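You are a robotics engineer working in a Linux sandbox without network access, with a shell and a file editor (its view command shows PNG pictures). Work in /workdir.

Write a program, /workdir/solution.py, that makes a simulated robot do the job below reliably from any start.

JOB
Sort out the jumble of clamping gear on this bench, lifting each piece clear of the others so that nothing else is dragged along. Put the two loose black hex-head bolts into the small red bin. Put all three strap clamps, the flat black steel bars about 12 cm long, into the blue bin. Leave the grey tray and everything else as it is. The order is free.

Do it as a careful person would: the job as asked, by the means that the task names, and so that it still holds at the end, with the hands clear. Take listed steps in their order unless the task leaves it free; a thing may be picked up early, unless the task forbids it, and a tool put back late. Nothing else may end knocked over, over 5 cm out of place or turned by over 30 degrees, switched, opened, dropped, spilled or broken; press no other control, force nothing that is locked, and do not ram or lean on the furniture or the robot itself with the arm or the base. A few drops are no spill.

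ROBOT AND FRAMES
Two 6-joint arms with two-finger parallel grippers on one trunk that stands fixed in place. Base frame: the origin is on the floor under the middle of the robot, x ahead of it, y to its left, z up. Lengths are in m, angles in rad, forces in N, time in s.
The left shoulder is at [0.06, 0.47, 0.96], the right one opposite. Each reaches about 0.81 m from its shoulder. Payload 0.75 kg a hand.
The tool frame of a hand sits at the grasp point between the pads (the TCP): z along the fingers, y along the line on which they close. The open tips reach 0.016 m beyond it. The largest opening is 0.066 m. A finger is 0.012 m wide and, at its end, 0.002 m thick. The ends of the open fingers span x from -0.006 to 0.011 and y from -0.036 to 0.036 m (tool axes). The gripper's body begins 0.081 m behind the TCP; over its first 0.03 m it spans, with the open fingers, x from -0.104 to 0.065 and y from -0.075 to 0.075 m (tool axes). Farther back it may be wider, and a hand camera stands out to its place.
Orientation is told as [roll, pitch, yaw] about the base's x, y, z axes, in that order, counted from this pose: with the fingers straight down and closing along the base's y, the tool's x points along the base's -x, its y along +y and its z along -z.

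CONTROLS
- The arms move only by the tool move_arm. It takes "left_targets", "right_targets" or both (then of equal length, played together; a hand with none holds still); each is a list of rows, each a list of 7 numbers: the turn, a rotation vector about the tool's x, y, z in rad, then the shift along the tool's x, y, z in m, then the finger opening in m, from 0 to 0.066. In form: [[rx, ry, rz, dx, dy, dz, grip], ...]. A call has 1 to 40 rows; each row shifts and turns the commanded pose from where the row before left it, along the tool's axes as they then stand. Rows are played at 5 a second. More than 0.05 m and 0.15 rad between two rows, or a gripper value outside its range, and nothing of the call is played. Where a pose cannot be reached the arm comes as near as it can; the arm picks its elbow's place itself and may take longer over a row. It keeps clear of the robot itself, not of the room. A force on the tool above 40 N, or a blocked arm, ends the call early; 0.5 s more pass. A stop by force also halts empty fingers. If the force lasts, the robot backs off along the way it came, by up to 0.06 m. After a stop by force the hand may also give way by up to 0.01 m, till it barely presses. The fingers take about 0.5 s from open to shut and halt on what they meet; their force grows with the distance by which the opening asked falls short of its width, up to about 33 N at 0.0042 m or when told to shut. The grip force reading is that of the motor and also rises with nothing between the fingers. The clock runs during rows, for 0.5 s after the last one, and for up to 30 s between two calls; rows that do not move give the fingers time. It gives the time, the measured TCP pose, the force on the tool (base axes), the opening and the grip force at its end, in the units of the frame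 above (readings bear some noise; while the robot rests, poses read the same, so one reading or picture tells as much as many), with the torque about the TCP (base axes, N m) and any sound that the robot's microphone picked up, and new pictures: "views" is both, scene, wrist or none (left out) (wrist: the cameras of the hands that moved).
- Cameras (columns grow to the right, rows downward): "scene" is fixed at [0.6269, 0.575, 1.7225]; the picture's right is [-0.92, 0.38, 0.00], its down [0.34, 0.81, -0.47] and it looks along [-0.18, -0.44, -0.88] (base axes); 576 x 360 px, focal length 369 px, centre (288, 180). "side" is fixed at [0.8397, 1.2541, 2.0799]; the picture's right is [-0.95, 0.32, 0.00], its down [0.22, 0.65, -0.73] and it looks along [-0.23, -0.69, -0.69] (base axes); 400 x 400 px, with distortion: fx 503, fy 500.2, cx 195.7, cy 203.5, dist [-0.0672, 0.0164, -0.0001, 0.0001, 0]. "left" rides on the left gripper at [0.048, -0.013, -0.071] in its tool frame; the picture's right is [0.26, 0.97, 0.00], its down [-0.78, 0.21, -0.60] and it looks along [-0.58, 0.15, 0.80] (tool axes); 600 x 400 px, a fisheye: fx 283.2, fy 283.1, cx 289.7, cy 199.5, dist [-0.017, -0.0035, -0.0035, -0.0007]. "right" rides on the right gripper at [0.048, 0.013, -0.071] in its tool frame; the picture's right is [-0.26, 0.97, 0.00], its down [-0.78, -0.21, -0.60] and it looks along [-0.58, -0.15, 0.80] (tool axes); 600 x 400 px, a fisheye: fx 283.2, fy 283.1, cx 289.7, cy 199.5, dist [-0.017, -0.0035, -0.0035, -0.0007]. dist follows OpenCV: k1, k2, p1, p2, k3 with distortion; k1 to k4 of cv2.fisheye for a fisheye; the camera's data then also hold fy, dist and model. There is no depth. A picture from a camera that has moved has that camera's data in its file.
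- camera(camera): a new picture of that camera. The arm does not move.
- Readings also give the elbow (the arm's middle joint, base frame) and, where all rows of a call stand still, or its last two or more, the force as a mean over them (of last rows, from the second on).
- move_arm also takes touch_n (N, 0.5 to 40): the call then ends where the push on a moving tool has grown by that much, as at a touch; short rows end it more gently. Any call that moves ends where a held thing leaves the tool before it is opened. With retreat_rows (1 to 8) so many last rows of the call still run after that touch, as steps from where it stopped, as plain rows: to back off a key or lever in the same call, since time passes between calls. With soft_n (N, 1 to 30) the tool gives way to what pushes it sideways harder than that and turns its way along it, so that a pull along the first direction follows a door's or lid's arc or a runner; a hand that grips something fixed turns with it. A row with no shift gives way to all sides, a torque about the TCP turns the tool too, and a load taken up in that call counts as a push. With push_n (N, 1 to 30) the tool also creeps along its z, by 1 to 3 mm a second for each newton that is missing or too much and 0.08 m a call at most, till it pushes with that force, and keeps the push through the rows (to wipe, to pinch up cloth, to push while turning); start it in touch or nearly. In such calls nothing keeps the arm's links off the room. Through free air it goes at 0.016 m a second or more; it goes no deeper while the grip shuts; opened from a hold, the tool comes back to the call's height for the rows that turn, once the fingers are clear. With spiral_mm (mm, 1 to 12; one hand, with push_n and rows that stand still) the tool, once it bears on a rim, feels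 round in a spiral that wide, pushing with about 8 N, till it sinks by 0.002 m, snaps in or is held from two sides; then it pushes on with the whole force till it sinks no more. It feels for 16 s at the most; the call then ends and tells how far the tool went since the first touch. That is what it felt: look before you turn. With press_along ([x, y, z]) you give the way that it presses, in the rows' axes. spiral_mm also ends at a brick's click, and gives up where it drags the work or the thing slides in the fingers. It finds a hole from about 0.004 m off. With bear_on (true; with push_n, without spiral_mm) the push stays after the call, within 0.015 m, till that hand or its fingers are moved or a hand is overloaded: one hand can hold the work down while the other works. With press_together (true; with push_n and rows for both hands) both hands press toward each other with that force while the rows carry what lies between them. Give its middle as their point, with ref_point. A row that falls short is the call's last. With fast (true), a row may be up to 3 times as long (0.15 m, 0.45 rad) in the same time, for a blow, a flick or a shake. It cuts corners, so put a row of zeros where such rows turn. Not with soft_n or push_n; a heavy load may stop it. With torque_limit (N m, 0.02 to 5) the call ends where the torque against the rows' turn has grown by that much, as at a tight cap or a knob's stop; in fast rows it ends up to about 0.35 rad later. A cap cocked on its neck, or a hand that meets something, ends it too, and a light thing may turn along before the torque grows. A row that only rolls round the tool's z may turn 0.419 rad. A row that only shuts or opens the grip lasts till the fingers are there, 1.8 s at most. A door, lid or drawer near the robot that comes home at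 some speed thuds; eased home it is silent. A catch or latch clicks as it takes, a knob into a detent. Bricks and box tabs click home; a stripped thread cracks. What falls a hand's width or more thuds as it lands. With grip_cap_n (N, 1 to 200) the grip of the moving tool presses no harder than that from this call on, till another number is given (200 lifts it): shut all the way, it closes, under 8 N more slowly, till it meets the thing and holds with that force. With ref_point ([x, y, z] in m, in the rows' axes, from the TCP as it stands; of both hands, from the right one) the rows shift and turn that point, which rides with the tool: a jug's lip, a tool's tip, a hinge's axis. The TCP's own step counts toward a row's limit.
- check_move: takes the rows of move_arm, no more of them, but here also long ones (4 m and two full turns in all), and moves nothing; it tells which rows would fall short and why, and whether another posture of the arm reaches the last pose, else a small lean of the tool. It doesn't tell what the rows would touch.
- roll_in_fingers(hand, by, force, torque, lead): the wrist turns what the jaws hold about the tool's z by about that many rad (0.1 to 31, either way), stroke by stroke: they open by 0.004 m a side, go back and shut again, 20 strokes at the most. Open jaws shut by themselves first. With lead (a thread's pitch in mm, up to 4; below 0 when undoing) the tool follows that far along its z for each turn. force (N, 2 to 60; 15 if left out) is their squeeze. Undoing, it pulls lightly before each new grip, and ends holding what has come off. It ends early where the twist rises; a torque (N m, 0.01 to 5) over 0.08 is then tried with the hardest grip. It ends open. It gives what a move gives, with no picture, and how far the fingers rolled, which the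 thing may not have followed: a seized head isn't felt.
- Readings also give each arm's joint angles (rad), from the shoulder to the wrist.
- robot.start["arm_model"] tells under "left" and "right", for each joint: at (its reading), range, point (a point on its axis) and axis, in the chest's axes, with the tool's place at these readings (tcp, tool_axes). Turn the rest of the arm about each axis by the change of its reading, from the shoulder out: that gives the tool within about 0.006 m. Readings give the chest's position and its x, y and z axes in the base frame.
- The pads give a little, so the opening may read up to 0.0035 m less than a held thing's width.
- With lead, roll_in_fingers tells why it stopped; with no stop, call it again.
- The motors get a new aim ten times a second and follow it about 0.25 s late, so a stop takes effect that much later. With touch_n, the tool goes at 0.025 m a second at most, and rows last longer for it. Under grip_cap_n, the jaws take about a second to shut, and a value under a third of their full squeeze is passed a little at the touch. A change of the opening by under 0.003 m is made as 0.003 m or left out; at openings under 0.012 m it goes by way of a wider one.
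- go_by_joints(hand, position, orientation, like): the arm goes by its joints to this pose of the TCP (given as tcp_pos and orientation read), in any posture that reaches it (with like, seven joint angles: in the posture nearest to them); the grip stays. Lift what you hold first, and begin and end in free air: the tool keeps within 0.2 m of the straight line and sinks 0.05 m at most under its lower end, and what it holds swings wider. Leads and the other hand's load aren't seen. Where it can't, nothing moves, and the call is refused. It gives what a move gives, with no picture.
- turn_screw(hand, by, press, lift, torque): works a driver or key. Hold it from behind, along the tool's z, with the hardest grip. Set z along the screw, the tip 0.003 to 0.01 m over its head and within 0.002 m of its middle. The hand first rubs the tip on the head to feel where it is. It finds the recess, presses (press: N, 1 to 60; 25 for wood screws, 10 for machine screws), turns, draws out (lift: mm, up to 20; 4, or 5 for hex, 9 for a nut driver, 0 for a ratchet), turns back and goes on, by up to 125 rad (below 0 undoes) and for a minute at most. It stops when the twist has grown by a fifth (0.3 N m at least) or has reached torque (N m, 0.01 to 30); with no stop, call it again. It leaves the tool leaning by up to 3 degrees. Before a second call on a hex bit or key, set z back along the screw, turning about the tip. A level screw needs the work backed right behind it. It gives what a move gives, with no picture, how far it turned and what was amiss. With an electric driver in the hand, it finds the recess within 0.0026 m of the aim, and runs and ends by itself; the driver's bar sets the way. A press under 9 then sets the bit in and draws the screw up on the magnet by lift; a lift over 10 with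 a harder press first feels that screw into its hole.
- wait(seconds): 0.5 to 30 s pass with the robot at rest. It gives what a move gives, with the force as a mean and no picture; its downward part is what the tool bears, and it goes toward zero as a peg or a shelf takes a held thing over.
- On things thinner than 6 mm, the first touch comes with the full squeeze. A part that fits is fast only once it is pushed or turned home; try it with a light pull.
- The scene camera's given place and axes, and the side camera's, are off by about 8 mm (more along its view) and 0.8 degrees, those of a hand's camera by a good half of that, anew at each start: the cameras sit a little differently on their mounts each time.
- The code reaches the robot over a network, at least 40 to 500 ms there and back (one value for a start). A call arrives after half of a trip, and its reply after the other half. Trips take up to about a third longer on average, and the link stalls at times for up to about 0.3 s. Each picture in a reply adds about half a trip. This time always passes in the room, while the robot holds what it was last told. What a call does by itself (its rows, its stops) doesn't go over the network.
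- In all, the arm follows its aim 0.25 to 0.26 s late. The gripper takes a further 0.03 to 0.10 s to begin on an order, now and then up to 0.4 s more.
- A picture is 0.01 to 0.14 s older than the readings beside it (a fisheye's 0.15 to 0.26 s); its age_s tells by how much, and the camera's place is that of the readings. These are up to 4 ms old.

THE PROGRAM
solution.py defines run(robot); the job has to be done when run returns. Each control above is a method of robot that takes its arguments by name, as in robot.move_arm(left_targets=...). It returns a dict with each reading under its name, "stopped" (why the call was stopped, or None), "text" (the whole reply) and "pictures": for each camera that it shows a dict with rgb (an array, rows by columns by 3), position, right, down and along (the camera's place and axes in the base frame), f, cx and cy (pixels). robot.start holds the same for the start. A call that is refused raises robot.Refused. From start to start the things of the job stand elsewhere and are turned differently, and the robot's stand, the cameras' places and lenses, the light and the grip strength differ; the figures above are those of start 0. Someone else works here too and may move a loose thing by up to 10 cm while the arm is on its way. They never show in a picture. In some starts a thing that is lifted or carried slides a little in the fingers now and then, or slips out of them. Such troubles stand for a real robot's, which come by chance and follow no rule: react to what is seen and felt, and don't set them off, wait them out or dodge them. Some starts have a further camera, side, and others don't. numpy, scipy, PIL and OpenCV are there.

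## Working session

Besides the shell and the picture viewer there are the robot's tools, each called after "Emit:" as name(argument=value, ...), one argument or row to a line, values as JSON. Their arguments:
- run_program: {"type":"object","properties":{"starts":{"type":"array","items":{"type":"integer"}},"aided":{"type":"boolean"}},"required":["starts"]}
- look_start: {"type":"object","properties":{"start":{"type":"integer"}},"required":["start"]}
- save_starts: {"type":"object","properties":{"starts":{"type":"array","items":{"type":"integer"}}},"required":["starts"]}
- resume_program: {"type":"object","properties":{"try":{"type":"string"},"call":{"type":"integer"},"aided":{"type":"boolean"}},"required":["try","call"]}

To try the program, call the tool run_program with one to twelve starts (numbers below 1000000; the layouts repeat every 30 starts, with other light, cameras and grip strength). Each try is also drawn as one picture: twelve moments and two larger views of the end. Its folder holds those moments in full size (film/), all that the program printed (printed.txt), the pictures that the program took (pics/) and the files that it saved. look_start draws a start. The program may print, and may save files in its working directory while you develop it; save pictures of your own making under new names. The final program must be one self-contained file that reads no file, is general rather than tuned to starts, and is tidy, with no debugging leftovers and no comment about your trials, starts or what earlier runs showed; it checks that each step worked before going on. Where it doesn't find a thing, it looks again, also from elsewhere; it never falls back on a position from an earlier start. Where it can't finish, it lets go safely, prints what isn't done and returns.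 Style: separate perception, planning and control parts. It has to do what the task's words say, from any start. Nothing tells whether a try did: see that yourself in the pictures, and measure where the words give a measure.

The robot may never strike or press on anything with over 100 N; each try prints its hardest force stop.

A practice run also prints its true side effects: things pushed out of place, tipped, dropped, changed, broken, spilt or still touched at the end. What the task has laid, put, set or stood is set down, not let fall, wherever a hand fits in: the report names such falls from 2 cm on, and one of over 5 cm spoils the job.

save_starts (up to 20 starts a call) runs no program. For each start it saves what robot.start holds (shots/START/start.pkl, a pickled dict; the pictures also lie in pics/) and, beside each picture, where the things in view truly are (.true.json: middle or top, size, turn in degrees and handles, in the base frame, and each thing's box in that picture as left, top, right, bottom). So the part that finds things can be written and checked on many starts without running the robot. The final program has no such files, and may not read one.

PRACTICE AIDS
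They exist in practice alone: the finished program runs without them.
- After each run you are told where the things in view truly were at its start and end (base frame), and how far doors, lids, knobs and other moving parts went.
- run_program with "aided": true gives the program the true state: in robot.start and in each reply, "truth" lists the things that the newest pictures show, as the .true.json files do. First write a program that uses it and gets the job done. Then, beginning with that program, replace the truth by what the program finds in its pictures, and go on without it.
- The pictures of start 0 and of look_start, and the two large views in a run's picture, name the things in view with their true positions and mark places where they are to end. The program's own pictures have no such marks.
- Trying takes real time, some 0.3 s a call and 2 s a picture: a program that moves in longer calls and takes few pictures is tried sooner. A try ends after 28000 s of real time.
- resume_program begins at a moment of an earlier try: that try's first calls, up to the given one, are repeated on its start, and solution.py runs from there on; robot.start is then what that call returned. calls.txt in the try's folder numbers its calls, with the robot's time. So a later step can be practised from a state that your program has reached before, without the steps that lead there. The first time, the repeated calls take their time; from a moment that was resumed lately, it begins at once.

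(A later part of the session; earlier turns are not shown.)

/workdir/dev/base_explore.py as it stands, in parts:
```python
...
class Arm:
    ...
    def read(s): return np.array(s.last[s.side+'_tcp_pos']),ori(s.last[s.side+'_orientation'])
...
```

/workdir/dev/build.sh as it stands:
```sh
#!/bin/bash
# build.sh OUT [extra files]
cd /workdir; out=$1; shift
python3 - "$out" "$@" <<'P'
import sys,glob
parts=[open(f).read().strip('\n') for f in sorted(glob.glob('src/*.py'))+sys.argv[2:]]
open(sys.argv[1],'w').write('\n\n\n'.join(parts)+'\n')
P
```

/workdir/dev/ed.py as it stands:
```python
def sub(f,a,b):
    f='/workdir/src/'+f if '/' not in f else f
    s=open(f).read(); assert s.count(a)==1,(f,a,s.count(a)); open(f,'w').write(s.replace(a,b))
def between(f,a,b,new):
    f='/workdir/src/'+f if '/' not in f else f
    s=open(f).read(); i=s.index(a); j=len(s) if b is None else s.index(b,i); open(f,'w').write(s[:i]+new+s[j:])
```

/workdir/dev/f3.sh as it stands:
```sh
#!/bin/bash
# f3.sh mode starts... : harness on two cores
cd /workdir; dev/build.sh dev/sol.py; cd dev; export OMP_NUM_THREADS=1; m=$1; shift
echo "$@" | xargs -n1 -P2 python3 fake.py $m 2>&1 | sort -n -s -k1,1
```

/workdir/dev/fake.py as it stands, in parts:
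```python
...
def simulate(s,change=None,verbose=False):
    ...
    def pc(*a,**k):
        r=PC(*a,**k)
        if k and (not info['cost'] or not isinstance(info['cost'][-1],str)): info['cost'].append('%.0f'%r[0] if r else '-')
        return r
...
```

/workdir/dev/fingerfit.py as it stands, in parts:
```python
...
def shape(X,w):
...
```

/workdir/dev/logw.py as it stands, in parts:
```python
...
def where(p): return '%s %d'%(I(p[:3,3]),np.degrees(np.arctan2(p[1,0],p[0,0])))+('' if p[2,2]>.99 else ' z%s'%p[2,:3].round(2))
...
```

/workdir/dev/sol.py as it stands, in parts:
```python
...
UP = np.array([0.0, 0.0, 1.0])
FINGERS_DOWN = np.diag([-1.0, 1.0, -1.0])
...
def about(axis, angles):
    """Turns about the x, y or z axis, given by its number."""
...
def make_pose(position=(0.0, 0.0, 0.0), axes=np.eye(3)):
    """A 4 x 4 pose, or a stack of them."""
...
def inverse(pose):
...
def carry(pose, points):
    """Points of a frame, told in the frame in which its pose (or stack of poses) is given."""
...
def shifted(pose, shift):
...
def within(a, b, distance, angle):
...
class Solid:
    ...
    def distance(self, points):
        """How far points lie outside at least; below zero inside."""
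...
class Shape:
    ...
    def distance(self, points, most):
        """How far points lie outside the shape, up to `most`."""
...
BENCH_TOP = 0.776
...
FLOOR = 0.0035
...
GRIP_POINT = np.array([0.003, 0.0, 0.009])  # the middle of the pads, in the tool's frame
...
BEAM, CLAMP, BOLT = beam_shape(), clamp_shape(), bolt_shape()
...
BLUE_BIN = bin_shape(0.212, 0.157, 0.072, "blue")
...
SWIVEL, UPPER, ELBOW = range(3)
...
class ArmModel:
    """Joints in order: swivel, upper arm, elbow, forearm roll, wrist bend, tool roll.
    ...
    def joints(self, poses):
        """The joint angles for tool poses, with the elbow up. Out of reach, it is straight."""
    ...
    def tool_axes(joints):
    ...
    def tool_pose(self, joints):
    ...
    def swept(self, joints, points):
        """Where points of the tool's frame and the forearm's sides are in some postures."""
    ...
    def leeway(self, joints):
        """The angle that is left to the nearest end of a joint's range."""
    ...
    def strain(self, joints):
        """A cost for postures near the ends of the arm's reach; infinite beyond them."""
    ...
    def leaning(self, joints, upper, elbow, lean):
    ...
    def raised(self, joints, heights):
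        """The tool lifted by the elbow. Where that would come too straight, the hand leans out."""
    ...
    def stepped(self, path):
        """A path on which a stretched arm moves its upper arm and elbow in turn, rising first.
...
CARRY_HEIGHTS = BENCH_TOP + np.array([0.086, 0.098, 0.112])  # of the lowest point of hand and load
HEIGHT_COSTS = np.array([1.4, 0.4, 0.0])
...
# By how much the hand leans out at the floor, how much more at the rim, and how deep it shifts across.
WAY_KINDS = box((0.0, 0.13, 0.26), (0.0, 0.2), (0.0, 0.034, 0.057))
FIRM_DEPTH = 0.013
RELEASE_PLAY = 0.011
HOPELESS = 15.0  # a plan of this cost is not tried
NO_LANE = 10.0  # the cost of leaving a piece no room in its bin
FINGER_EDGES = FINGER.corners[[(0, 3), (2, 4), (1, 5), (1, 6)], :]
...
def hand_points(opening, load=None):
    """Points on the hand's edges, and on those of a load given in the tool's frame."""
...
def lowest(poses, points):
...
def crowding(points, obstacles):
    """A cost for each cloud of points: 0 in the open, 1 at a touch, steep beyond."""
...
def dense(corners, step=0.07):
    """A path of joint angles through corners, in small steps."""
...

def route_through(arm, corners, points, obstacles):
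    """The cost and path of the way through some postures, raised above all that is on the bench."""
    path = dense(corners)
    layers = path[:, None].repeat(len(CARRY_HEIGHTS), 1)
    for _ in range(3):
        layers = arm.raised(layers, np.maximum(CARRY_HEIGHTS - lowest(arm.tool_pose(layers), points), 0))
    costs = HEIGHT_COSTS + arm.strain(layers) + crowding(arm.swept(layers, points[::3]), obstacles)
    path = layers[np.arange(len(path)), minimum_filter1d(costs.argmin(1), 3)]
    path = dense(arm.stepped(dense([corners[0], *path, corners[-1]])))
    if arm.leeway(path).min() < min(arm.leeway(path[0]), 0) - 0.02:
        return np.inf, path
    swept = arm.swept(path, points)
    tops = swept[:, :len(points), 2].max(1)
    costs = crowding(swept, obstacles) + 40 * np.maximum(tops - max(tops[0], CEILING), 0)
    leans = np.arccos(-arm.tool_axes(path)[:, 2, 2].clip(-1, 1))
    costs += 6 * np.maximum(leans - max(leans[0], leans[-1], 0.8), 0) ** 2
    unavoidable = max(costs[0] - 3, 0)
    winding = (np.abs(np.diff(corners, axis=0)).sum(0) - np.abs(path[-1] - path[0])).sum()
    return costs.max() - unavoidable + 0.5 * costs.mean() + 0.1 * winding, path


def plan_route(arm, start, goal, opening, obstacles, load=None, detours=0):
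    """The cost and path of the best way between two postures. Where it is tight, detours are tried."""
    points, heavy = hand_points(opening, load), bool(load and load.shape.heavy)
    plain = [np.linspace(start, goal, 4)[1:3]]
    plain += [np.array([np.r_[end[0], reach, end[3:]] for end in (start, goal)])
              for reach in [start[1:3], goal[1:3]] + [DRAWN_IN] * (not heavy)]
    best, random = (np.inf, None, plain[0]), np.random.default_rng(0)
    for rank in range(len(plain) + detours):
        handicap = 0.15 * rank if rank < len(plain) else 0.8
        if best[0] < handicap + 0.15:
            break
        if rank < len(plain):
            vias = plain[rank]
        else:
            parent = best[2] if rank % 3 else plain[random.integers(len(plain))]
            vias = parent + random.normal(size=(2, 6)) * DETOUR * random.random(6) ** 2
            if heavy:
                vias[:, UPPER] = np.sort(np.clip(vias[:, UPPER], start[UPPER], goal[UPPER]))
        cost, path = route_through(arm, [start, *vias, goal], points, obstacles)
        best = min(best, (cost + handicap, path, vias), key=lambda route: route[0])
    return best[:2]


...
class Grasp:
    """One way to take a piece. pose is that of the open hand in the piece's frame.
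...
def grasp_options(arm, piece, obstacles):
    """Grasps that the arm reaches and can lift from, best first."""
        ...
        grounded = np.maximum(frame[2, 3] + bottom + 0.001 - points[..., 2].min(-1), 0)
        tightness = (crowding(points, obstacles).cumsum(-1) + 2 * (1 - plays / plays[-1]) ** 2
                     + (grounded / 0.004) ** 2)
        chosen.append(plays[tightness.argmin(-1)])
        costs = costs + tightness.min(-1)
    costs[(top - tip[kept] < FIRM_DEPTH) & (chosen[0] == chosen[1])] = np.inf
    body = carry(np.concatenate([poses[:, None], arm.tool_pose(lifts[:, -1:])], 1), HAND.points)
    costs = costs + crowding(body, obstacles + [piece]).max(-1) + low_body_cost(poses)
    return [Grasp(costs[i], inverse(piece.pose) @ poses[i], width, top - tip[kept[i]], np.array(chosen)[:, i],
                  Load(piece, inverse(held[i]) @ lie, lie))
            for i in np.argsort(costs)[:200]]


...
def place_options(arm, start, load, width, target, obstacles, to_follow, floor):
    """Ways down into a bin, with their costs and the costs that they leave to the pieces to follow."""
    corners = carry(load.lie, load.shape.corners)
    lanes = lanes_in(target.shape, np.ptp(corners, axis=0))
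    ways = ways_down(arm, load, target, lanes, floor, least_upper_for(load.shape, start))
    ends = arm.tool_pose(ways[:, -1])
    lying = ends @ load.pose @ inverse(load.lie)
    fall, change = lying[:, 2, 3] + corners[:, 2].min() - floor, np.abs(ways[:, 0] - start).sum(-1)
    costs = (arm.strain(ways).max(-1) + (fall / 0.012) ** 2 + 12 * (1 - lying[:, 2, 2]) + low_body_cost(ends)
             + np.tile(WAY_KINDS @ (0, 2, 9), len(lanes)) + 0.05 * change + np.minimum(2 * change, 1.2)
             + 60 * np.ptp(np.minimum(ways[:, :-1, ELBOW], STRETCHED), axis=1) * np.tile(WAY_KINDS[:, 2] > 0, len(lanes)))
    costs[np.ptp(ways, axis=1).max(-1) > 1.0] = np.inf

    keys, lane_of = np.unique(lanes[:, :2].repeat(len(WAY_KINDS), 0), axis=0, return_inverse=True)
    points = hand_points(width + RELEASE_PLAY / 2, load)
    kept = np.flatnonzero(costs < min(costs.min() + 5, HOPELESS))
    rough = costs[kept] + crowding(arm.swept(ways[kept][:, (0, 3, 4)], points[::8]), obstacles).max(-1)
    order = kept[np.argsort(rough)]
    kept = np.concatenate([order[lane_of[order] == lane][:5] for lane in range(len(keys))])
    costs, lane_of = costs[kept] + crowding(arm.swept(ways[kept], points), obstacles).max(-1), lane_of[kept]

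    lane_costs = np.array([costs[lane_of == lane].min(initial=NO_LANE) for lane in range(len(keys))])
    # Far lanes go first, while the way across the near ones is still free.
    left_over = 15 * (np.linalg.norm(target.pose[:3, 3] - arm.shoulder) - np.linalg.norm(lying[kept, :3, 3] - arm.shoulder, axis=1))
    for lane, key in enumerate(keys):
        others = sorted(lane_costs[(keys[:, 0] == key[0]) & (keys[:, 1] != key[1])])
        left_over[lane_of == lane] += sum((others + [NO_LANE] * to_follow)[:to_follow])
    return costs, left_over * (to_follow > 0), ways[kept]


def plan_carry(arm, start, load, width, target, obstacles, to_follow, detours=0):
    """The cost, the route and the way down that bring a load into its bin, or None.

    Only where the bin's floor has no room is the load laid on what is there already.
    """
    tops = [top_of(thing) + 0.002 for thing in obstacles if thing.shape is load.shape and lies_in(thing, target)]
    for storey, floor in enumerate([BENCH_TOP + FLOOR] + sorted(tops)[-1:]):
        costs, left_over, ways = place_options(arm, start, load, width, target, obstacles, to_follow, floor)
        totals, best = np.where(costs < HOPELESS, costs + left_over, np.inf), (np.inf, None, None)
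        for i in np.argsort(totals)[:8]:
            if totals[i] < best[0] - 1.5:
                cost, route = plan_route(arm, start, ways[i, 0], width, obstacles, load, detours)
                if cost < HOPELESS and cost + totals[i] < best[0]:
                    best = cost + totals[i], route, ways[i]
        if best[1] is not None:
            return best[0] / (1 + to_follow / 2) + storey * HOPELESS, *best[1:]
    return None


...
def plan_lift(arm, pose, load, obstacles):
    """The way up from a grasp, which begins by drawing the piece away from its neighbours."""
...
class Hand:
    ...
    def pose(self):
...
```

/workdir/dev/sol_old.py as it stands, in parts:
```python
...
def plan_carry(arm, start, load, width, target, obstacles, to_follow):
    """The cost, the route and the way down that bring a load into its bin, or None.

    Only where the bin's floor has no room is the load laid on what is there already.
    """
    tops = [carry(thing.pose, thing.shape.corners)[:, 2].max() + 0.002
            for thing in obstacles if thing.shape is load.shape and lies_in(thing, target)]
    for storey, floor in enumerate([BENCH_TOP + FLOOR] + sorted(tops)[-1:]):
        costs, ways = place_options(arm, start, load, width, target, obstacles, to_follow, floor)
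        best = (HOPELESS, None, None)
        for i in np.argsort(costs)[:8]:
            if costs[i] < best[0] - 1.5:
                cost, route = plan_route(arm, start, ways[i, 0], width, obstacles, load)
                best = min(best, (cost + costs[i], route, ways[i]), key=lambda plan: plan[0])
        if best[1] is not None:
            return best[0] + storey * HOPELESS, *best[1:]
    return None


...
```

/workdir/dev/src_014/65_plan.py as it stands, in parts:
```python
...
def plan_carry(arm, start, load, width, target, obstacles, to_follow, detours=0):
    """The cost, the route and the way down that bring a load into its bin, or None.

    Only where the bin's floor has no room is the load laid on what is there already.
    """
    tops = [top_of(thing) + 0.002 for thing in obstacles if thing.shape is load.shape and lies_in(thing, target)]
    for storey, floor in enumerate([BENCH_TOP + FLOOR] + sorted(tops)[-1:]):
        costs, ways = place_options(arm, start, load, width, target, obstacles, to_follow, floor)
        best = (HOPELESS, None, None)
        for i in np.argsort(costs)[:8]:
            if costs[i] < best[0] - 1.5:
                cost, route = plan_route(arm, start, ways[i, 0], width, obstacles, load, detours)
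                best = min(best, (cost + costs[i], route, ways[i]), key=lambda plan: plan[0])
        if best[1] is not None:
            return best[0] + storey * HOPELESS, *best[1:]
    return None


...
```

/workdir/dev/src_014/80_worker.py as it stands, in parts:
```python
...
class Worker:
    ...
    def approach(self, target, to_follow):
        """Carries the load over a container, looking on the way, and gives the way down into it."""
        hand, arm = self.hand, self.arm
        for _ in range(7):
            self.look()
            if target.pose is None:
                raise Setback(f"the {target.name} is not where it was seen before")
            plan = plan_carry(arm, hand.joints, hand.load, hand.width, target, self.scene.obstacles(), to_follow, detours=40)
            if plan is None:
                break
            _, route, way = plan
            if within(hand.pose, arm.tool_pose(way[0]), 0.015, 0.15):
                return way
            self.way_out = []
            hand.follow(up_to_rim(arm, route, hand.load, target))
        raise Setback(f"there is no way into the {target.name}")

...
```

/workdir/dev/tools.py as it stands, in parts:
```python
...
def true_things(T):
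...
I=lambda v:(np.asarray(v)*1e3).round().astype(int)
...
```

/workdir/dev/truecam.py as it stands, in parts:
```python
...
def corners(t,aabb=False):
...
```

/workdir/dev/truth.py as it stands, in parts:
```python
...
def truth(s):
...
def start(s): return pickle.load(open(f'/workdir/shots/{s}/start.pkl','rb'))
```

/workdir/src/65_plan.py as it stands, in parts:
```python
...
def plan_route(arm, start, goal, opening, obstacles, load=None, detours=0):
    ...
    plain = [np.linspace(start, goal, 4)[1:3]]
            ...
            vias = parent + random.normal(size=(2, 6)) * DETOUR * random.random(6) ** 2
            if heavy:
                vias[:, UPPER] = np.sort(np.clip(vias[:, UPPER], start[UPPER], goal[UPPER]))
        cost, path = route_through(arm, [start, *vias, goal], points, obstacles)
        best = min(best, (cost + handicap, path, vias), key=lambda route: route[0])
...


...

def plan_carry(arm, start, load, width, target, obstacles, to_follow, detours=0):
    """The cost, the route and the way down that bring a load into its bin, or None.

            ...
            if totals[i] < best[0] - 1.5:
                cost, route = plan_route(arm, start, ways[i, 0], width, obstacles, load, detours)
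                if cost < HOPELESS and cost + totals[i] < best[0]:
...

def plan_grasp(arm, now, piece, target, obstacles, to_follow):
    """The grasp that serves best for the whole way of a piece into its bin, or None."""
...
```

```bash
cd /workdir/dev; cat > t14.py <<'E'
from fake import *
s=int(sys.argv[1]); A=true_things(truth(s)); arm=ArmModel(start(s),'left'); B=next(a for a in A if a.shape is BLUE_BIN); beam=next(a for a in A if a.shape is BEAM)
rng=np.random.default_rng(0)
lie=np.eye(4)
def ev(X,flip,level):
    pitch,roll,x,y,yaw,tp,tr,st=X.T
    held=make_pose(np.c_[st,0*st,0*st+.0063],about(2,flip+0*st)@FINGERS_DOWN@about(1,pitch))@make_pose(-GRIP_POINT)
    P=B.pose@make_pose(np.c_[x,y,0*x],about(2,yaw)@about(1,tp)@about(0,tr)); P=shifted(P,np.outer(level-lowest(P,CLAMP.corners),UP))
    q=arm.joints(P@held); S=np.concatenate([arm.swept(q,hand_points(.025)[::2]),carry(P,np.vstack([CLAMP.corners,CLAMP.points[::6]]))],1)
    g=lambda t,sh:sh.distance(carry(inverse(t.pose),S),.05).min(-1)
    return g(beam,BEAM),g(B,BLUE_BIN),arm.leeway(q),q
lo=np.array([-.77,0,-.1,-.07,-3.2,-.26,-.26,-.015]); 
for flip in (0,):
  X=rng.uniform(lo,-lo,(60000,8)); out=[]
  c=carry(make_pose(np.c_[X[:,2:4],0*X[:,0]],about(2,X[:,4])),CLAMP.corners); X=X[(np.abs(c[...,:2])<BLUE_BIN.half-.008).all((1,2))]
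  for part in np.array_split(X,len(X)//1000):
    a,b,l,q=ev(part,flip,BENCH_TOP+.008); ok=(a>.012)&(b>.002)&(l>0); part=part[ok]
    if ok.any(): out.append(np.c_[part,a[ok],ev(part,flip,BENCH_TOP+.03)[0],ev(part,flip,BENCH_TOP+.086)[0],q[ok,1:3]])
  O=np.vstack(out); print(len(X),len(O),B.pose[:2,0])
  for y0 in (-.05,-.03,-.01,.01,.03):
    o=O[(O[:,3]>y0)&(O[:,3]<y0+.02)]; print(I(o[np.argsort(-o[:,10]-.3*o[:,9])[:3]][:,[0,2,3,4,5,6,7,8,9,10,11,12]]))
E
export OMP_NUM_THREADS=1; python3 t14.py 5
```

```text
Traceback (most recent call last):
  File "/workdir/dev/t14.py", line 14, in <module>
    X=rng.uniform(lo,-lo,(60000,8)); out=[]
  File "numpy/random/_generator.pyx", line 1112, in numpy.random._generator.Generator.uniform
  File "numpy/random/_common.pyx", line 619, in numpy.random._common.cont
  File "numpy/random/_common.pyx", line 524, in numpy.random._common.cont_broadcast_2
  File "numpy/random/_common.pyx", line 387, in numpy.random._common.check_array_constraint
ValueError: high - low < 0
```

```bash
cd /workdir/dev; sed -i 's/X=rng.uniform(lo,-lo,(60000,8))/X=rng.uniform(-1,1,(150000,8))*lo/' t14.py; export OMP_NUM_THREADS=1; python3 t14.py 5
```

```text
23550 1130 [0.998 0.07 ]
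[[  318   -23   -32  2637   227  -113     5    38    27     7   762  1471]
 [  474    -8   -33  2793   118   -15     7    34    28     4   803  1439]
 [  569    -4   -31 -3016   252   200   -15    41    31     1   829  1479]]
[[  760    -1   -28 -3059   175   233    -3    50    50    20   841  1581]
 [  487    -4   -16  2424   189    90    12    50    46    18   790  1497]
 [  697    -2   -20  3030   184   120   -12    50    47    15   818  1564]]
[[ 743   10   -2 3083  207  169   -2   50   50   21  815 1633]
 [ 698  -21    4 2520 -122   11   -4   49   38   22  768 1497]
 [ 571  -13    4 3108  213   57    0   50   47   17  754 1621]]
[[  683   -22    18 -3109   219    85    -4    50    50    19   750  1718]
 [  681   -15    22  2548   -97  -139   -12    48    36    20   775  1501]
 [  522   -21    10  3030   230     1    -7    50    48    15   738  1619]]
[[  525   -30    32 -3011    44    21     5    46    37    18   741  1564]
 [  610   -22    42 -2907    82   -76     0    37    34    16   795  1516]
 [  137   -26    32  2784   226   -60    14    37    36    15   722  1479]]
```

```bash
cd /workdir/dev; cat > t15.py <<'E'
from fake import *
s=int(sys.argv[1]); A=true_things(truth(s)); arm=ArmModel(start(s),'left'); B=next(a for a in A if a.shape is BLUE_BIN)
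p=max([a for a in A if a.shape is CLAMP],key=lambda a:a.pose[0,3]); obs=[a for a in A if a is not p]; tried=[]
for g in grasp_options(arm,p,obs):
    if any(within(g.pose,o,.012,.13) for o in tried): continue
    tried.append(g.pose); pose=p.pose@g.pose; q=plan_lift(arm,pose,g.load,obs)[-1]; t0=time.time()
    c,l,w=place_options(arm,q,g.load,g.width,B,obs,2,BENCH_TOP+FLOOR); i=np.argmin(c+l); t1=time.time()
    print('%.1f'%g.cost,pose[2,:2].round(2),q.round(1),'min %.1f best %.1f+%.1f'%(c.min(),c[i],l[i]),w[i,0].round(1),'route %.1f'%plan_route(arm,q,w[i,0],g.width,obs,g.load)[0],'%.1fs'%(t1-t0))
    if len(tried)>int(sys.argv[2]): break
E
export OMP_NUM_THREADS=1; python3 t15.py 5 30;  python3 t15.py 8 4
```

```text
0.0 [0.22 0.  ] [-0.9  0.7  1.3 -0.2  1.1 -2.4] min 92.2 best 92.2+20.3 [-0.3  0.7  1.2 -0.3  1.1 -1.5] route 149.9 0.6s
0.2 [0.43 0.  ] [-0.8  0.7  1.4 -0.4  1.  -2.3] min 14.8 best 14.8+20.8 [-0.2  0.7  1.3 -0.5  1.  -1.8] route 74.1 0.4s
0.2 [0.   0.12] [-1.   0.8  1.1  0.1  1.3  0.5] min 160.6 best 160.6+20.3 [-0.3  0.8  1.  -0.1  1.3  3. ] route 310.3 0.4s
0.2 [ 0.   -0.12] [-1.   0.8  1.2  0.1  1.2 -2.6] min 142.2 best 142.2+20.6 [-0.3  0.8  1.  -0.   1.2 -0. ] route 287.9 0.4s
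0.2 [-0.22  0.12] [-1.   0.7  1.3 -0.   1.   0.6] min 114.3 best 114.3+20.8 [-0.5  0.7  1.2  0.3  1.1 -1.9] route 206.5 0.6s
0.3 [ 0.32 -0.12] [-0.9  0.7  1.4 -0.1  1.  -2.4] min 34.7 best 34.7+20.8 [-0.3  0.7  1.3 -0.3  1.  -2.1] route 82.9 0.5s
0.4 [-0.11  0.  ] [-0.9  0.8  1.2 -0.1  1.2  0.7] min 134.7 best 134.7+20.3 [-0.3  0.8  1.  -0.   1.2 -0. ] route 241.4 0.5s
0.5 [-0.22 -0.12] [-1.1  0.9  1.   0.2  1.5 -2.7] min 271.1 best 271.1+19.2 [-0.2  1.2  0.4 -0.2  1.3  1.7] route 413.3 0.5s
0.6 [-0.42  0.12] [-0.9  0.7  1.4 -0.2  0.9  0.8] min 64.2 best 64.2+20.8 [-0.2  0.7  1.4 -0.7  0.9  2.1] route 150.3 0.6s
0.6 [-0.32  0.  ] [-0.9  0.7  1.3 -0.2  1.   0.8] min 113.1 best 113.1+20.3 [-0.3  0.7  1.2 -0.4  1.1  1.8] route 197.0 0.5s
0.7 [ 0.11 -0.24] [-1.   0.7  1.3  0.2  1.1 -2.7] min 85.3 best 85.3+20.3 [-0.3  0.7  1.2 -0.   1.1  2.9] route 218.8 0.4s
0.7 [-0.11  0.24] [-1.   0.7  1.3  0.2  1.1  0.5] min 113.9 best 113.9+20.8 [-0.3  0.7  1.1 -0.   1.2  3. ] route 167.7 0.4s
0.7 [0.11 0.24] [-1.1  0.8  1.1  0.3  1.3  0.4] min 199.4 best 199.4+20.5 [-0.3  0.8  0.9 -0.   1.3 -0. ] route 305.9 0.6s
0.7 [0.22 0.12] [-1.1  0.9  0.9  0.2  1.5  0.5] min 277.0 best 277.0+19.2 [-0.2  1.2  0.4 -0.2  1.3 -1.5] route 416.2 0.4s
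0.8 [-0.11 -0.24] [-1.1  0.8  1.1  0.3  1.3 -2.7] min 166.2 best 166.2+20.3 [-0.3  0.8  1.  -0.1  1.3 -0. ] route 346.8 0.4s
0.8 [-0.31  0.24] [-1.   0.7  1.4  0.   0.9  0.6] min 95.5 best 95.5+20.8 [-0.5  0.7  1.3  0.5  0.9 -2.2] route 225.7 0.4s
0.8 [0.31 0.24] [-1.1  1.   0.9  0.4  1.6  0.4] min 279.9 best 279.9+19.2 [-0.2  1.   0.8 -0.5  1.  -1.2] route 413.8 0.4s
0.9 [ 0.52 -0.12] [-0.9  0.7  1.5 -0.3  0.9 -2.2] min 3.8 best 3.8+17.3 [-0.2  0.7  1.4 -0.6  0.9 -1.9] route 45.9 0.3s
0.9 [-0.31 -0.24] [-1.1  1.   0.9  0.4  1.5 -2.8] min 282.5 best 282.5+19.5 [-0.4  1.   0.7  0.2  1.1 -0.5] route 391.8 0.3s
0.9 [0.52 0.12] [-0.8  0.7  1.4 -0.5  1.  -2.1] min 5.9 best 5.9+18.4 [-0.2  0.7  1.3 -0.6  1.  -1.7] route 91.1 0.4s
1.1 [0.11 0.  ] [-0.9  0.7  1.2 -0.1  1.2 -2.5] min 94.2 best 94.2+20.3 [-0.3  0.7  1.1 -0.   1.2  2.9] route 211.4 0.5s
1.1 [0.32 0.  ] [-0.9  0.7  1.4 -0.3  1.  -2.3] min 14.9 best 14.9+20.8 [-0.3  0.7  1.3 -0.3  1.  -2.1] route 70.5 0.4s
1.1 [0.32 0.  ] [-0.9  0.7  1.3 -0.2  1.  -2.4] min 84.7 best 84.7+20.3 [-0.3  0.7  1.2 -0.4  1.1 -1.4] route 146.1 0.4s
1.1 [-0.11  0.  ] [-0.9  0.8  1.2 -0.1  1.2  0.7] min 110.0 best 110.0+20.7 [-0.3  0.8  1.1  0.   1.2 -0.1] route 182.2 0.4s
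1.1 [-0.42 -0.12] [-0.8  0.7  1.3 -0.4  1.1  0.9] min 105.1 best 105.1+20.3 [-0.2  0.7  1.2 -0.5  1.1  1.9] route 230.6 0.4s
1.2 [0.   0.12] [-1.   0.8  1.2  0.1  1.2  0.5] min 115.0 best 115.0+20.7 [-0.3  0.8  1.1  0.   1.2 -0. ] route 179.0 0.4s
1.2 [ 0.   -0.12] [-1.   0.8  1.2  0.1  1.2 -2.6] min 105.1 best 105.1+20.5 [-0.3  0.8  1.1 -0.   1.2  2.9] route 210.8 0.5s
1.2 [ 0.   -0.12] [-1.   0.8  1.1  0.1  1.3 -2.6] min 159.2 best 159.2+20.3 [-0.3  0.8  1.  -0.1  1.4 -0. ] route 354.9 0.4s
1.2 [0.   0.12] [-1.   0.8  1.1  0.1  1.3  0.5] min 216.7 best 216.7+20.3 [-0.3  0.8  0.9  0.   1.3  2.9] route 387.5 0.4s
1.3 [-0.22  0.12] [-0.9  0.7  1.4 -0.   1.   0.6] min 116.4 best 116.4+20.8 [-0.5  0.7  1.3  0.3  1.  -2. ] route 207.3 0.4s
1.3 [ 0.22 -0.12] [-1.   0.7  1.3 -0.   1.1 -2.5] min 104.7 best 104.7+20.3 [-0.3  0.7  1.2 -0.3  1.1 -1.5] route 153.8 0.4s
3.0 [-0.6   0.24] [-0.7  1.3  0.4 -0.4  1.   1.1] min 5.1 best 5.7+14.6 [-0.4  1.3  0.4  0.4  0.8 -0.6] route 2.8 0.2s
3.3 [ 0.6  -0.24] [-0.7  1.2  0.5 -0.4  1.  -2.1] min 5.1 best 5.1+15.6 [-0.5  1.2  0.3  0.4  1.1  2.4] route 3.0 0.2s
3.3 [-0.51  0.24] [-0.7  1.2  0.4 -0.3  1.   1. ] min 4.6 best 5.4+12.2 [-0.4  1.2  0.4 -0.1  0.8  0.2] route 2.3 0.2s
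3.5 [ 0.51 -0.24] [-0.7  1.2  0.5 -0.3  1.  -2.1] min 3.9 best 9.8+8.0 [-0.5  1.2  0.4  0.4  1.1  2.3] route 2.9 0.2s
3.8 [-0.61  0.12] [-0.7  1.3  0.4 -0.5  1.1  1.1] min 12.5 best 12.6+19.4 [-0.5  1.3  0.3  0.6  0.9 -1. ] route 3.0 0.1s
```

```bash
cd /workdir && PYTHONPATH=dev python3 - <<'E'
from ed import *
between('65_plan.py','''    # Far lanes go first''','''

def plan_carry''','''    left_over = np.zeros(len(kept))
    for lane, key in enumerate(keys):
        others = sorted(lane_costs[(keys[:, 0] == key[0]) & (keys[:, 1] != key[1])])
        left_over[lane_of == lane] = 0.5 * sum((others + [NO_LANE] * to_follow)[:to_follow])
    return costs, left_over, ways[kept]
''')
sub('65_plan.py','NO_LANE = 10.0','NO_LANE = 9.0')
sub('65_plan.py','best[0] / (1 + to_follow / 2) + storey','best[0] + storey')
sub('65_plan.py','(0.0, 0.034, 0.057))','(0.0, 0.034))')
sub('65_plan.py','''    return [Grasp(costs[i],''','''    order, kinds = np.argsort(costs), (flip + pitch)[kept]
    best = [i for rank, i in enumerate(order) if (kinds[order[:rank]] == kinds[i]).sum() < 3]
    return [Grasp(costs[i],''')
sub('65_plan.py','for i in np.argsort(costs)[:200]]','for i in best]')
E
dev/build.sh dev/sol.py; cd dev; export OMP_NUM_THREADS=1; python3 t15.py 5 60 | awk '{for(i=1;i<=NF;i++) if($i=="min" && $(i+1)<15) print}'
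```

```text
0.2 [0.43 0.  ] [-0.8  0.7  1.4 -0.4  1.  -2.3] min 14.8 best 14.8+9.0 [-0.2  0.7  1.3 -0.5  1.  -1.8] route 74.1 0.3s
0.9 [ 0.52 -0.12] [-0.9  0.7  1.5 -0.3  0.9 -2.2] min 4.1 best 4.1+7.0 [-0.2  0.7  1.4 -0.6  0.9 -1.9] route 40.6 0.2s
0.9 [0.52 0.12] [-0.8  0.7  1.4 -0.5  1.  -2.1] min 5.8 best 5.8+8.3 [-0.2  0.7  1.3 -0.6  1.  -1.8] route 97.2 0.3s
1.4 [0.61 0.  ] [-0.8  0.7  1.4 -0.6  0.9 -2.1] min 4.1 best 4.1+7.8 [-0.2  0.7  1.4 -1.   0.7 -1.4] route 39.5 0.2s
1.8 [-0.61  0.12] [-0.8  0.7  1.5 -0.5  0.9  1. ] min 9.5 best 9.5+9.0 [-0.1  0.7  1.4 -1.   1.   2.5] route 102.3 0.2s
2.5 [-0.7  0. ] [-0.8  0.7  1.4 -0.7  1.   1.1] min 8.0 best 8.0+9.0 [-0.1  0.7  1.5 -1.1  1.   2.1] route 280.4 0.2s
3.2 [0.69 0.12] [-0.7  0.7  1.4 -0.8  1.  -2. ] min 8.0 best 8.1+8.7 [-0.1  0.7  1.4 -1.   1.  -1.2] route 58.3 0.2s
```

```bash
cd /workdir/dev; cat > t16.py <<'E'
from fake import *
s=int(sys.argv[1]); A=true_things(truth(s)); arm=ArmModel(start(s),'left'); B=next(a for a in A if a.shape is BLUE_BIN); beam=next(a for a in A if a.shape is BEAM)
p=max([a for a in A if a.shape is CLAMP],key=lambda a:a.pose[0,3]); obs=[a for a in A if a is not p]
g=next(g for g in grasp_options(arm,p,obs) if (p.pose@g.pose)[2,0]>.6); q=plan_lift(arm,p.pose@g.pose,g.load,obs)[-1]
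c,l,w=place_options(arm,q,g.load,g.width,B,obs,2,BENCH_TOP+FLOOR); pts=hand_points(g.width,g.load)
print([(round(c[i],1),round(plan_route(arm,q,w[i,0],g.width,obs,g.load)[0],1)) for i in np.argsort(c+l)[:8]])
i=np.argmin(c+l)
for det in (0,100):
  cost,path=plan_route(arm,q,w[i,0],g.width,obs,g.load,det); S=arm.swept(path,pts); d=BEAM.distance(carry(inverse(beam.pose),S),.05); print(cost)
  for k in range(0,len(path),len(path)//12): j=d[k].argmin(); P=arm.tool_pose(path[k]); print(path[k].round(2),I(P[:3,3]),I(lowest(P,pts)),(P@g.load.pose)[2,:2].round(2),I(d[k,j]),I(pts[j]) if j<len(pts) else 'fore')
E
export OMP_NUM_THREADS=1; python3 t16.py 5 | sed 's/np.float64//g'
```

```text
[((4.1), (39.5)), ((4.6), (55.2)), ((5.1), (59.4)), ((6.9), (57.1)), ((7.1), (20.6)), ((7.3), (53.6)), ((4.8), (19.5)), ((5.1), (33.5))]
39.50429399080235
[-0.77  0.69  1.45 -0.57  0.94 -2.1 ] [338  75 858] 812 [0.24 0.24] 42 [  30  -35 -142]
[-0.77  0.69  1.33 -0.53  1.04 -2.17] [350  63 891] 845 [0.23 0.24] 25 [  30  -35 -131]
[-0.77  0.69  1.27 -0.52  1.08 -2.2 ] [358  56 907] 862 [0.23 0.23] 12 [  20  -55 -125]
[-0.71  0.69  1.29 -0.56  1.04 -2.13] [382  70 904] 862 [0.18 0.21] 9 [  30  -35 -125]
[-0.65  0.69  1.31 -0.61  0.99 -2.05] [407  85 901] 862 [0.14 0.19] 4 [  30  -35 -131]
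[-0.59  0.69  1.33 -0.65  0.95 -1.97] [430 102 899] 862 [0.1  0.16] 2 [  30  -35 -142]
[-0.53  0.69  1.36 -0.7   0.9  -1.89] [453 121 896] 862 [0.06 0.12] 1 [  30  -35 -142]
[-0.47  0.69  1.38 -0.75  0.86 -1.81] [475 142 893] 862 [0.02 0.09] 4 [  30  -35 -142]
[-0.41  0.69  1.4  -0.8   0.82 -1.73] [497 164 892] 862 [-0.02  0.05] 5 [  30  -35 -142]
[-0.35  0.69  1.41 -0.85  0.79 -1.65] [519 188 894] 862 [-0.05  0.01] 7 [  30  -35 -142]
[-0.29  0.69  1.42 -0.9   0.76 -1.57] [539 214 896] 862 [-0.08 -0.03] 11 [  30  -35 -131]
[-0.23  0.69  1.43 -0.95  0.73 -1.5 ] [559 242 897] 862 [-0.1  -0.08] 12 [  30  -35 -131]
[-0.17  0.69  1.44 -1.    0.7  -1.42] [576 271 899] 862 [-0.13 -0.12] 16 [  30  -35 -125]
[-0.17  0.69  1.44 -1.    0.7  -1.42] [576 271 899] 862 [-0.13 -0.12] 16 [  30  -35 -125]
3.721466444113126
[-0.77  0.69  1.45 -0.57  0.94 -2.1 ] [338  75 858] 812 [0.24 0.24] 42 [  30  -35 -142]
[-0.97  0.69  1.21 -0.61  1.18 -2.34] [255  -4 932] 888 [0.21 0.38] 46 [  20  -60 -125]
[-1.37  0.69  1.31 -0.84  1.17 -2.49] [ 24 -37 930] 888 [0.2  0.63] 50 [-40  55 -81]
[-1.31  0.69  1.33 -0.85  1.2  -2.25] [ 49 -27 924] 888 [0.11 0.57] 50 [-40  55 -81]
[-1.24  0.69  1.36 -0.86  1.23 -2.01] [ 74 -16 920] 888 [0.02 0.5 ] 50 [-40  55 -81]
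[-1.18  0.69  1.36 -0.86  1.28 -1.79] [ 99  -6 921] 888 [-0.05  0.41] 50 [-40  55 -81]
[-1.12  0.69  1.36 -0.86  1.33 -1.58] [123   5 925] 888 [-0.12  0.31] 50 [-40  55 -81]
[-1.05  0.69  1.36 -0.86  1.38 -1.36] [147  18 928] 888 [-0.17  0.19] 50 [-40  55 -81]
[-0.99  0.69  1.36 -0.85  1.42 -1.14] [169  32 929] 888 [-0.21  0.06] 50 [-40  55 -81]
[-0.93  0.69  1.37 -0.84  1.47 -0.92] [190  48 930] 888 [-0.22 -0.08] 50 [-40  55 -81]
[-0.86  0.69  1.38 -0.84  1.51 -0.7 ] [210  66 930] 888 [-0.22 -0.22] 39 [ -30  -35 -225]
[-0.74  0.69  1.42 -0.85  1.38 -0.73] [270  78 914] 874 [-0.17 -0.22] 29 [ -30  -35 -225]
[-0.58  0.69  1.44 -0.89  1.18 -0.91] [357 101 899] 862 [-0.12 -0.18] 23 [  14  -60 -125]
[-0.27  0.69  1.43 -0.96  0.83 -1.3 ] [530 213 898] 862 [-0.11 -0.14] 12 [  30  -35 -131]
```

```bash
cd /workdir && PYTHONPATH=dev python3 - <<'E'
from ed import *
between('65_plan.py','def route_through','''    if arm.leeway(path).min()''','''def cheapest_track(costs):
    """A column for each row, beginning and ending by the middle one and never skipping any."""
    columns, middle = np.arange(costs.shape[1]), costs.shape[1] // 2
    totals, track = [1e9 * (columns != middle)], [middle]
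    for row in np.minimum(costs, 1e6):
        totals.append(row + minimum_filter1d(totals[-1], 3))
    for total in totals[:0:-1]:
        track.append(np.where(abs(columns - track[-1]) < 2, total, np.inf).argmin())
    return track[:0:-1]


def route_through(arm, corners, points, obstacles, leans):
    """The cost and path of the way through some postures, raised above all that is on the bench.

    Where that gives more room, the hand takes on one of the leans.
    """
    path = np.pad(dense(corners), ((len(leans) // 3,), (0,)), "edge")
    layers = np.tile(path[:, None, None], (1, len(leans), len(CARRY_HEIGHTS), 1))
    layers = arm.leaning(layers, layers[..., UPPER], layers[..., ELBOW], leans[:, None])
    wrists = lowest(arm.tool_pose(path), points)[:, None, None]
    for _ in range(3):
        layers = arm.raised(layers, np.maximum(CARRY_HEIGHTS, wrists) - lowest(arm.tool_pose(layers), points))
    costs = HEIGHT_COSTS + arm.strain(layers) + crowding(arm.swept(layers, points[::3]), obstacles)
    track = np.arange(len(path)), cheapest_track(costs.min(2) + 2.5 * np.abs(leans))
    path = layers[(*track, minimum_filter1d(costs[track].argmin(1), 3))]
    path = dense(arm.stepped(dense([corners[0], *path, corners[-1]])))
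''')
sub('65_plan.py','''    leans = np.arccos(-arm.tool_axes(path)[:, 2, 2].clip(-1, 1))
    costs += 6 * np.maximum(leans - max(leans[0], leans[-1], 0.8), 0) ** 2
''','''    tilts = np.arccos(-arm.tool_axes(path)[:, 2, 2].clip(-1, 1))
    costs += 6 * np.maximum(tilts - max(tilts[0], tilts[-1], 0.8), 0) ** 2
''')
sub('65_plan.py','''        cost, path = route_through(arm, [start, *vias, goal], points, obstacles)
        best = min(best, (cost + handicap, path, vias), key=lambda route: route[0])
''','''        for leans in (np.zeros(1), ROUTE_LEANS):
            cost, path = route_through(arm, [start, *vias, goal], points, obstacles, leans)
            best = min(best, (cost + handicap, path, vias), key=lambda route: route[0])
            if best[0] < 2 or rank >= len(plain):
                break
''')
sub('65_plan.py','''FIRM_DEPTH =''','''ROUTE_LEANS = np.linspace(-0.48, 0.48, 9)
FIRM_DEPTH =''')
s=open('/workdir/src/65_plan.py').read().replace('wrists','heights'); open('/workdir/src/65_plan.py','w').write(s)
E
dev/build.sh dev/sol.py; cd dev; sed -i 's/(0,100)/(0,)/' t16.py; export OMP_NUM_THREADS=1; python3 t16.py 5 | sed 's/np.float64//g'
```

```text
[((4.1), (4.2)), ((4.6), (6.8)), ((5.1), (9.0)), ((6.9), (7.4)), ((7.1), (4.6)), ((7.3), (6.3)), ((4.8), (4.2)), ((5.1), (7.6))]
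4.175500968489805
[-0.77  0.69  1.45 -0.57  0.94 -2.1 ] [338  75 858] 812 [0.24 0.24] 42 [  30  -35 -142]
[-0.77  0.69  1.3  -0.56  0.96 -2.12] [368  46 902] 862 [0.16 0.16] 12 [  20  -44 -125]
[-0.77  0.69  1.36 -0.68  0.78 -1.94] [381  32 895] 863 [0.04 0.05] 15 [  30  -35 -125]
[-0.77  0.69  1.4  -0.76  0.69 -1.83] [387  28 892] 862 [-0.01 -0.01] 17 [  30  -35 -125]
[-0.7   0.69  1.41 -0.85  0.67 -1.7 ] [419  47 895] 862 [-0.06 -0.05] 11 [  30  -35 -131]
[-0.65  0.69  1.44 -0.98  0.62 -1.53] [441  56 899] 862 [-0.13 -0.11] 10 [  30  -35 -131]
[-0.62  0.69  1.46 -1.14  0.56 -1.33] [460  63 902] 862 [-0.18 -0.18] 9 [  30  -35 -131]
[-0.55  0.69  1.49 -1.27  0.55 -1.16] [489  91 904] 862 [-0.22 -0.23] 10 [  30  -35 -131]
[-0.49  0.69  1.48 -1.21  0.58 -1.21] [506 116 904] 862 [-0.21 -0.21] 9 [  30  -35 -142]
[-0.42  0.69  1.48 -1.24  0.59 -1.16] [527 145 904] 862 [-0.22 -0.23] 10 [  30  -35 -131]
[-0.37  0.69  1.46 -1.11  0.64 -1.32] [536 171 902] 862 [-0.17 -0.17] 9 [  30  -35 -131]
[-0.3   0.69  1.43 -0.95  0.72 -1.5 ] [544 210 898] 862 [-0.11 -0.08] 10 [  30  -35 -131]
[-0.22  0.69  1.41 -0.84  0.82 -1.64] [547 250 894] 862 [-0.04  0.02] 14 [  30  -35 -131]
[-0.17  0.69  1.39 -0.78  0.88 -1.73] [547 276 892] 862 [0.   0.08] 19 [  30  -35 -125]
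[-0.17  0.69  1.41 -0.87  0.79 -1.59] [562 274 895] 862 [-0.06 -0.02] 17 [  30  -35 -125]
[-0.17  0.69  1.44 -1.    0.7  -1.42] [576 271 899] 862 [-0.13 -0.12] 16 [  30  -35 -125]
```

```bash
cd /workdir && PYTHONPATH=dev python3 - <<'E'
from ed import *
sub('80_worker.py',', to_follow, detours=40)',', to_follow)')
sub('65_plan.py','obstacles, to_follow, detours=0):','obstacles, to_follow):')
sub('65_plan.py','width, obstacles, load, detours)','width, obstacles, load)')
sub('65_plan.py','''            if heavy:
                vias[:, UPPER] = np.sort(np.clip(vias[:, UPPER], start[UPPER], goal[UPPER]))
''','')
sub('/workdir/dev/fake.py',"if k and (not","if job.active.hand.load and (not")
E
timeout 580 dev/f3.sh j 5 35 17 47 28 8
```

```text
5 beam 11,13 q3 0.62 bin 1 pc 7 lean 0.58 tilt 0.13  1>14 2>3 2>4  176s Not done: a strap clamp is not seen in the
8 beam 21,24 q3 0.33 bin -1 pc 1 lean 1.42 tilt 0.26  5>19 1>6 4 2>4 2>3 4>2  28s
17 beam 8,11 q3 0.49 bin -3 pc 5 lean 0.48 tilt 0.13  0>9 0>8 4 0>6 2>3 2>5  93s
28 beam 18,20 q3 0.57 bin 0 pc 1 lean 0.56 tilt 0.13  0>6 0>6 3 0>4 2>3 2>3  55s
35 beam 10,14 q3 0.69 bin 0 pc 7 lean 0.51 tilt 0.00  1>16 2>4 2>4  161s Not done: a strap clamp is not seen in the
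47 beam 7,22 q3 0.47 bin 0 pc 3 lean 0.56 tilt 0.13  0>10 0>7 4 0>7 2>3 2>3  65s
```

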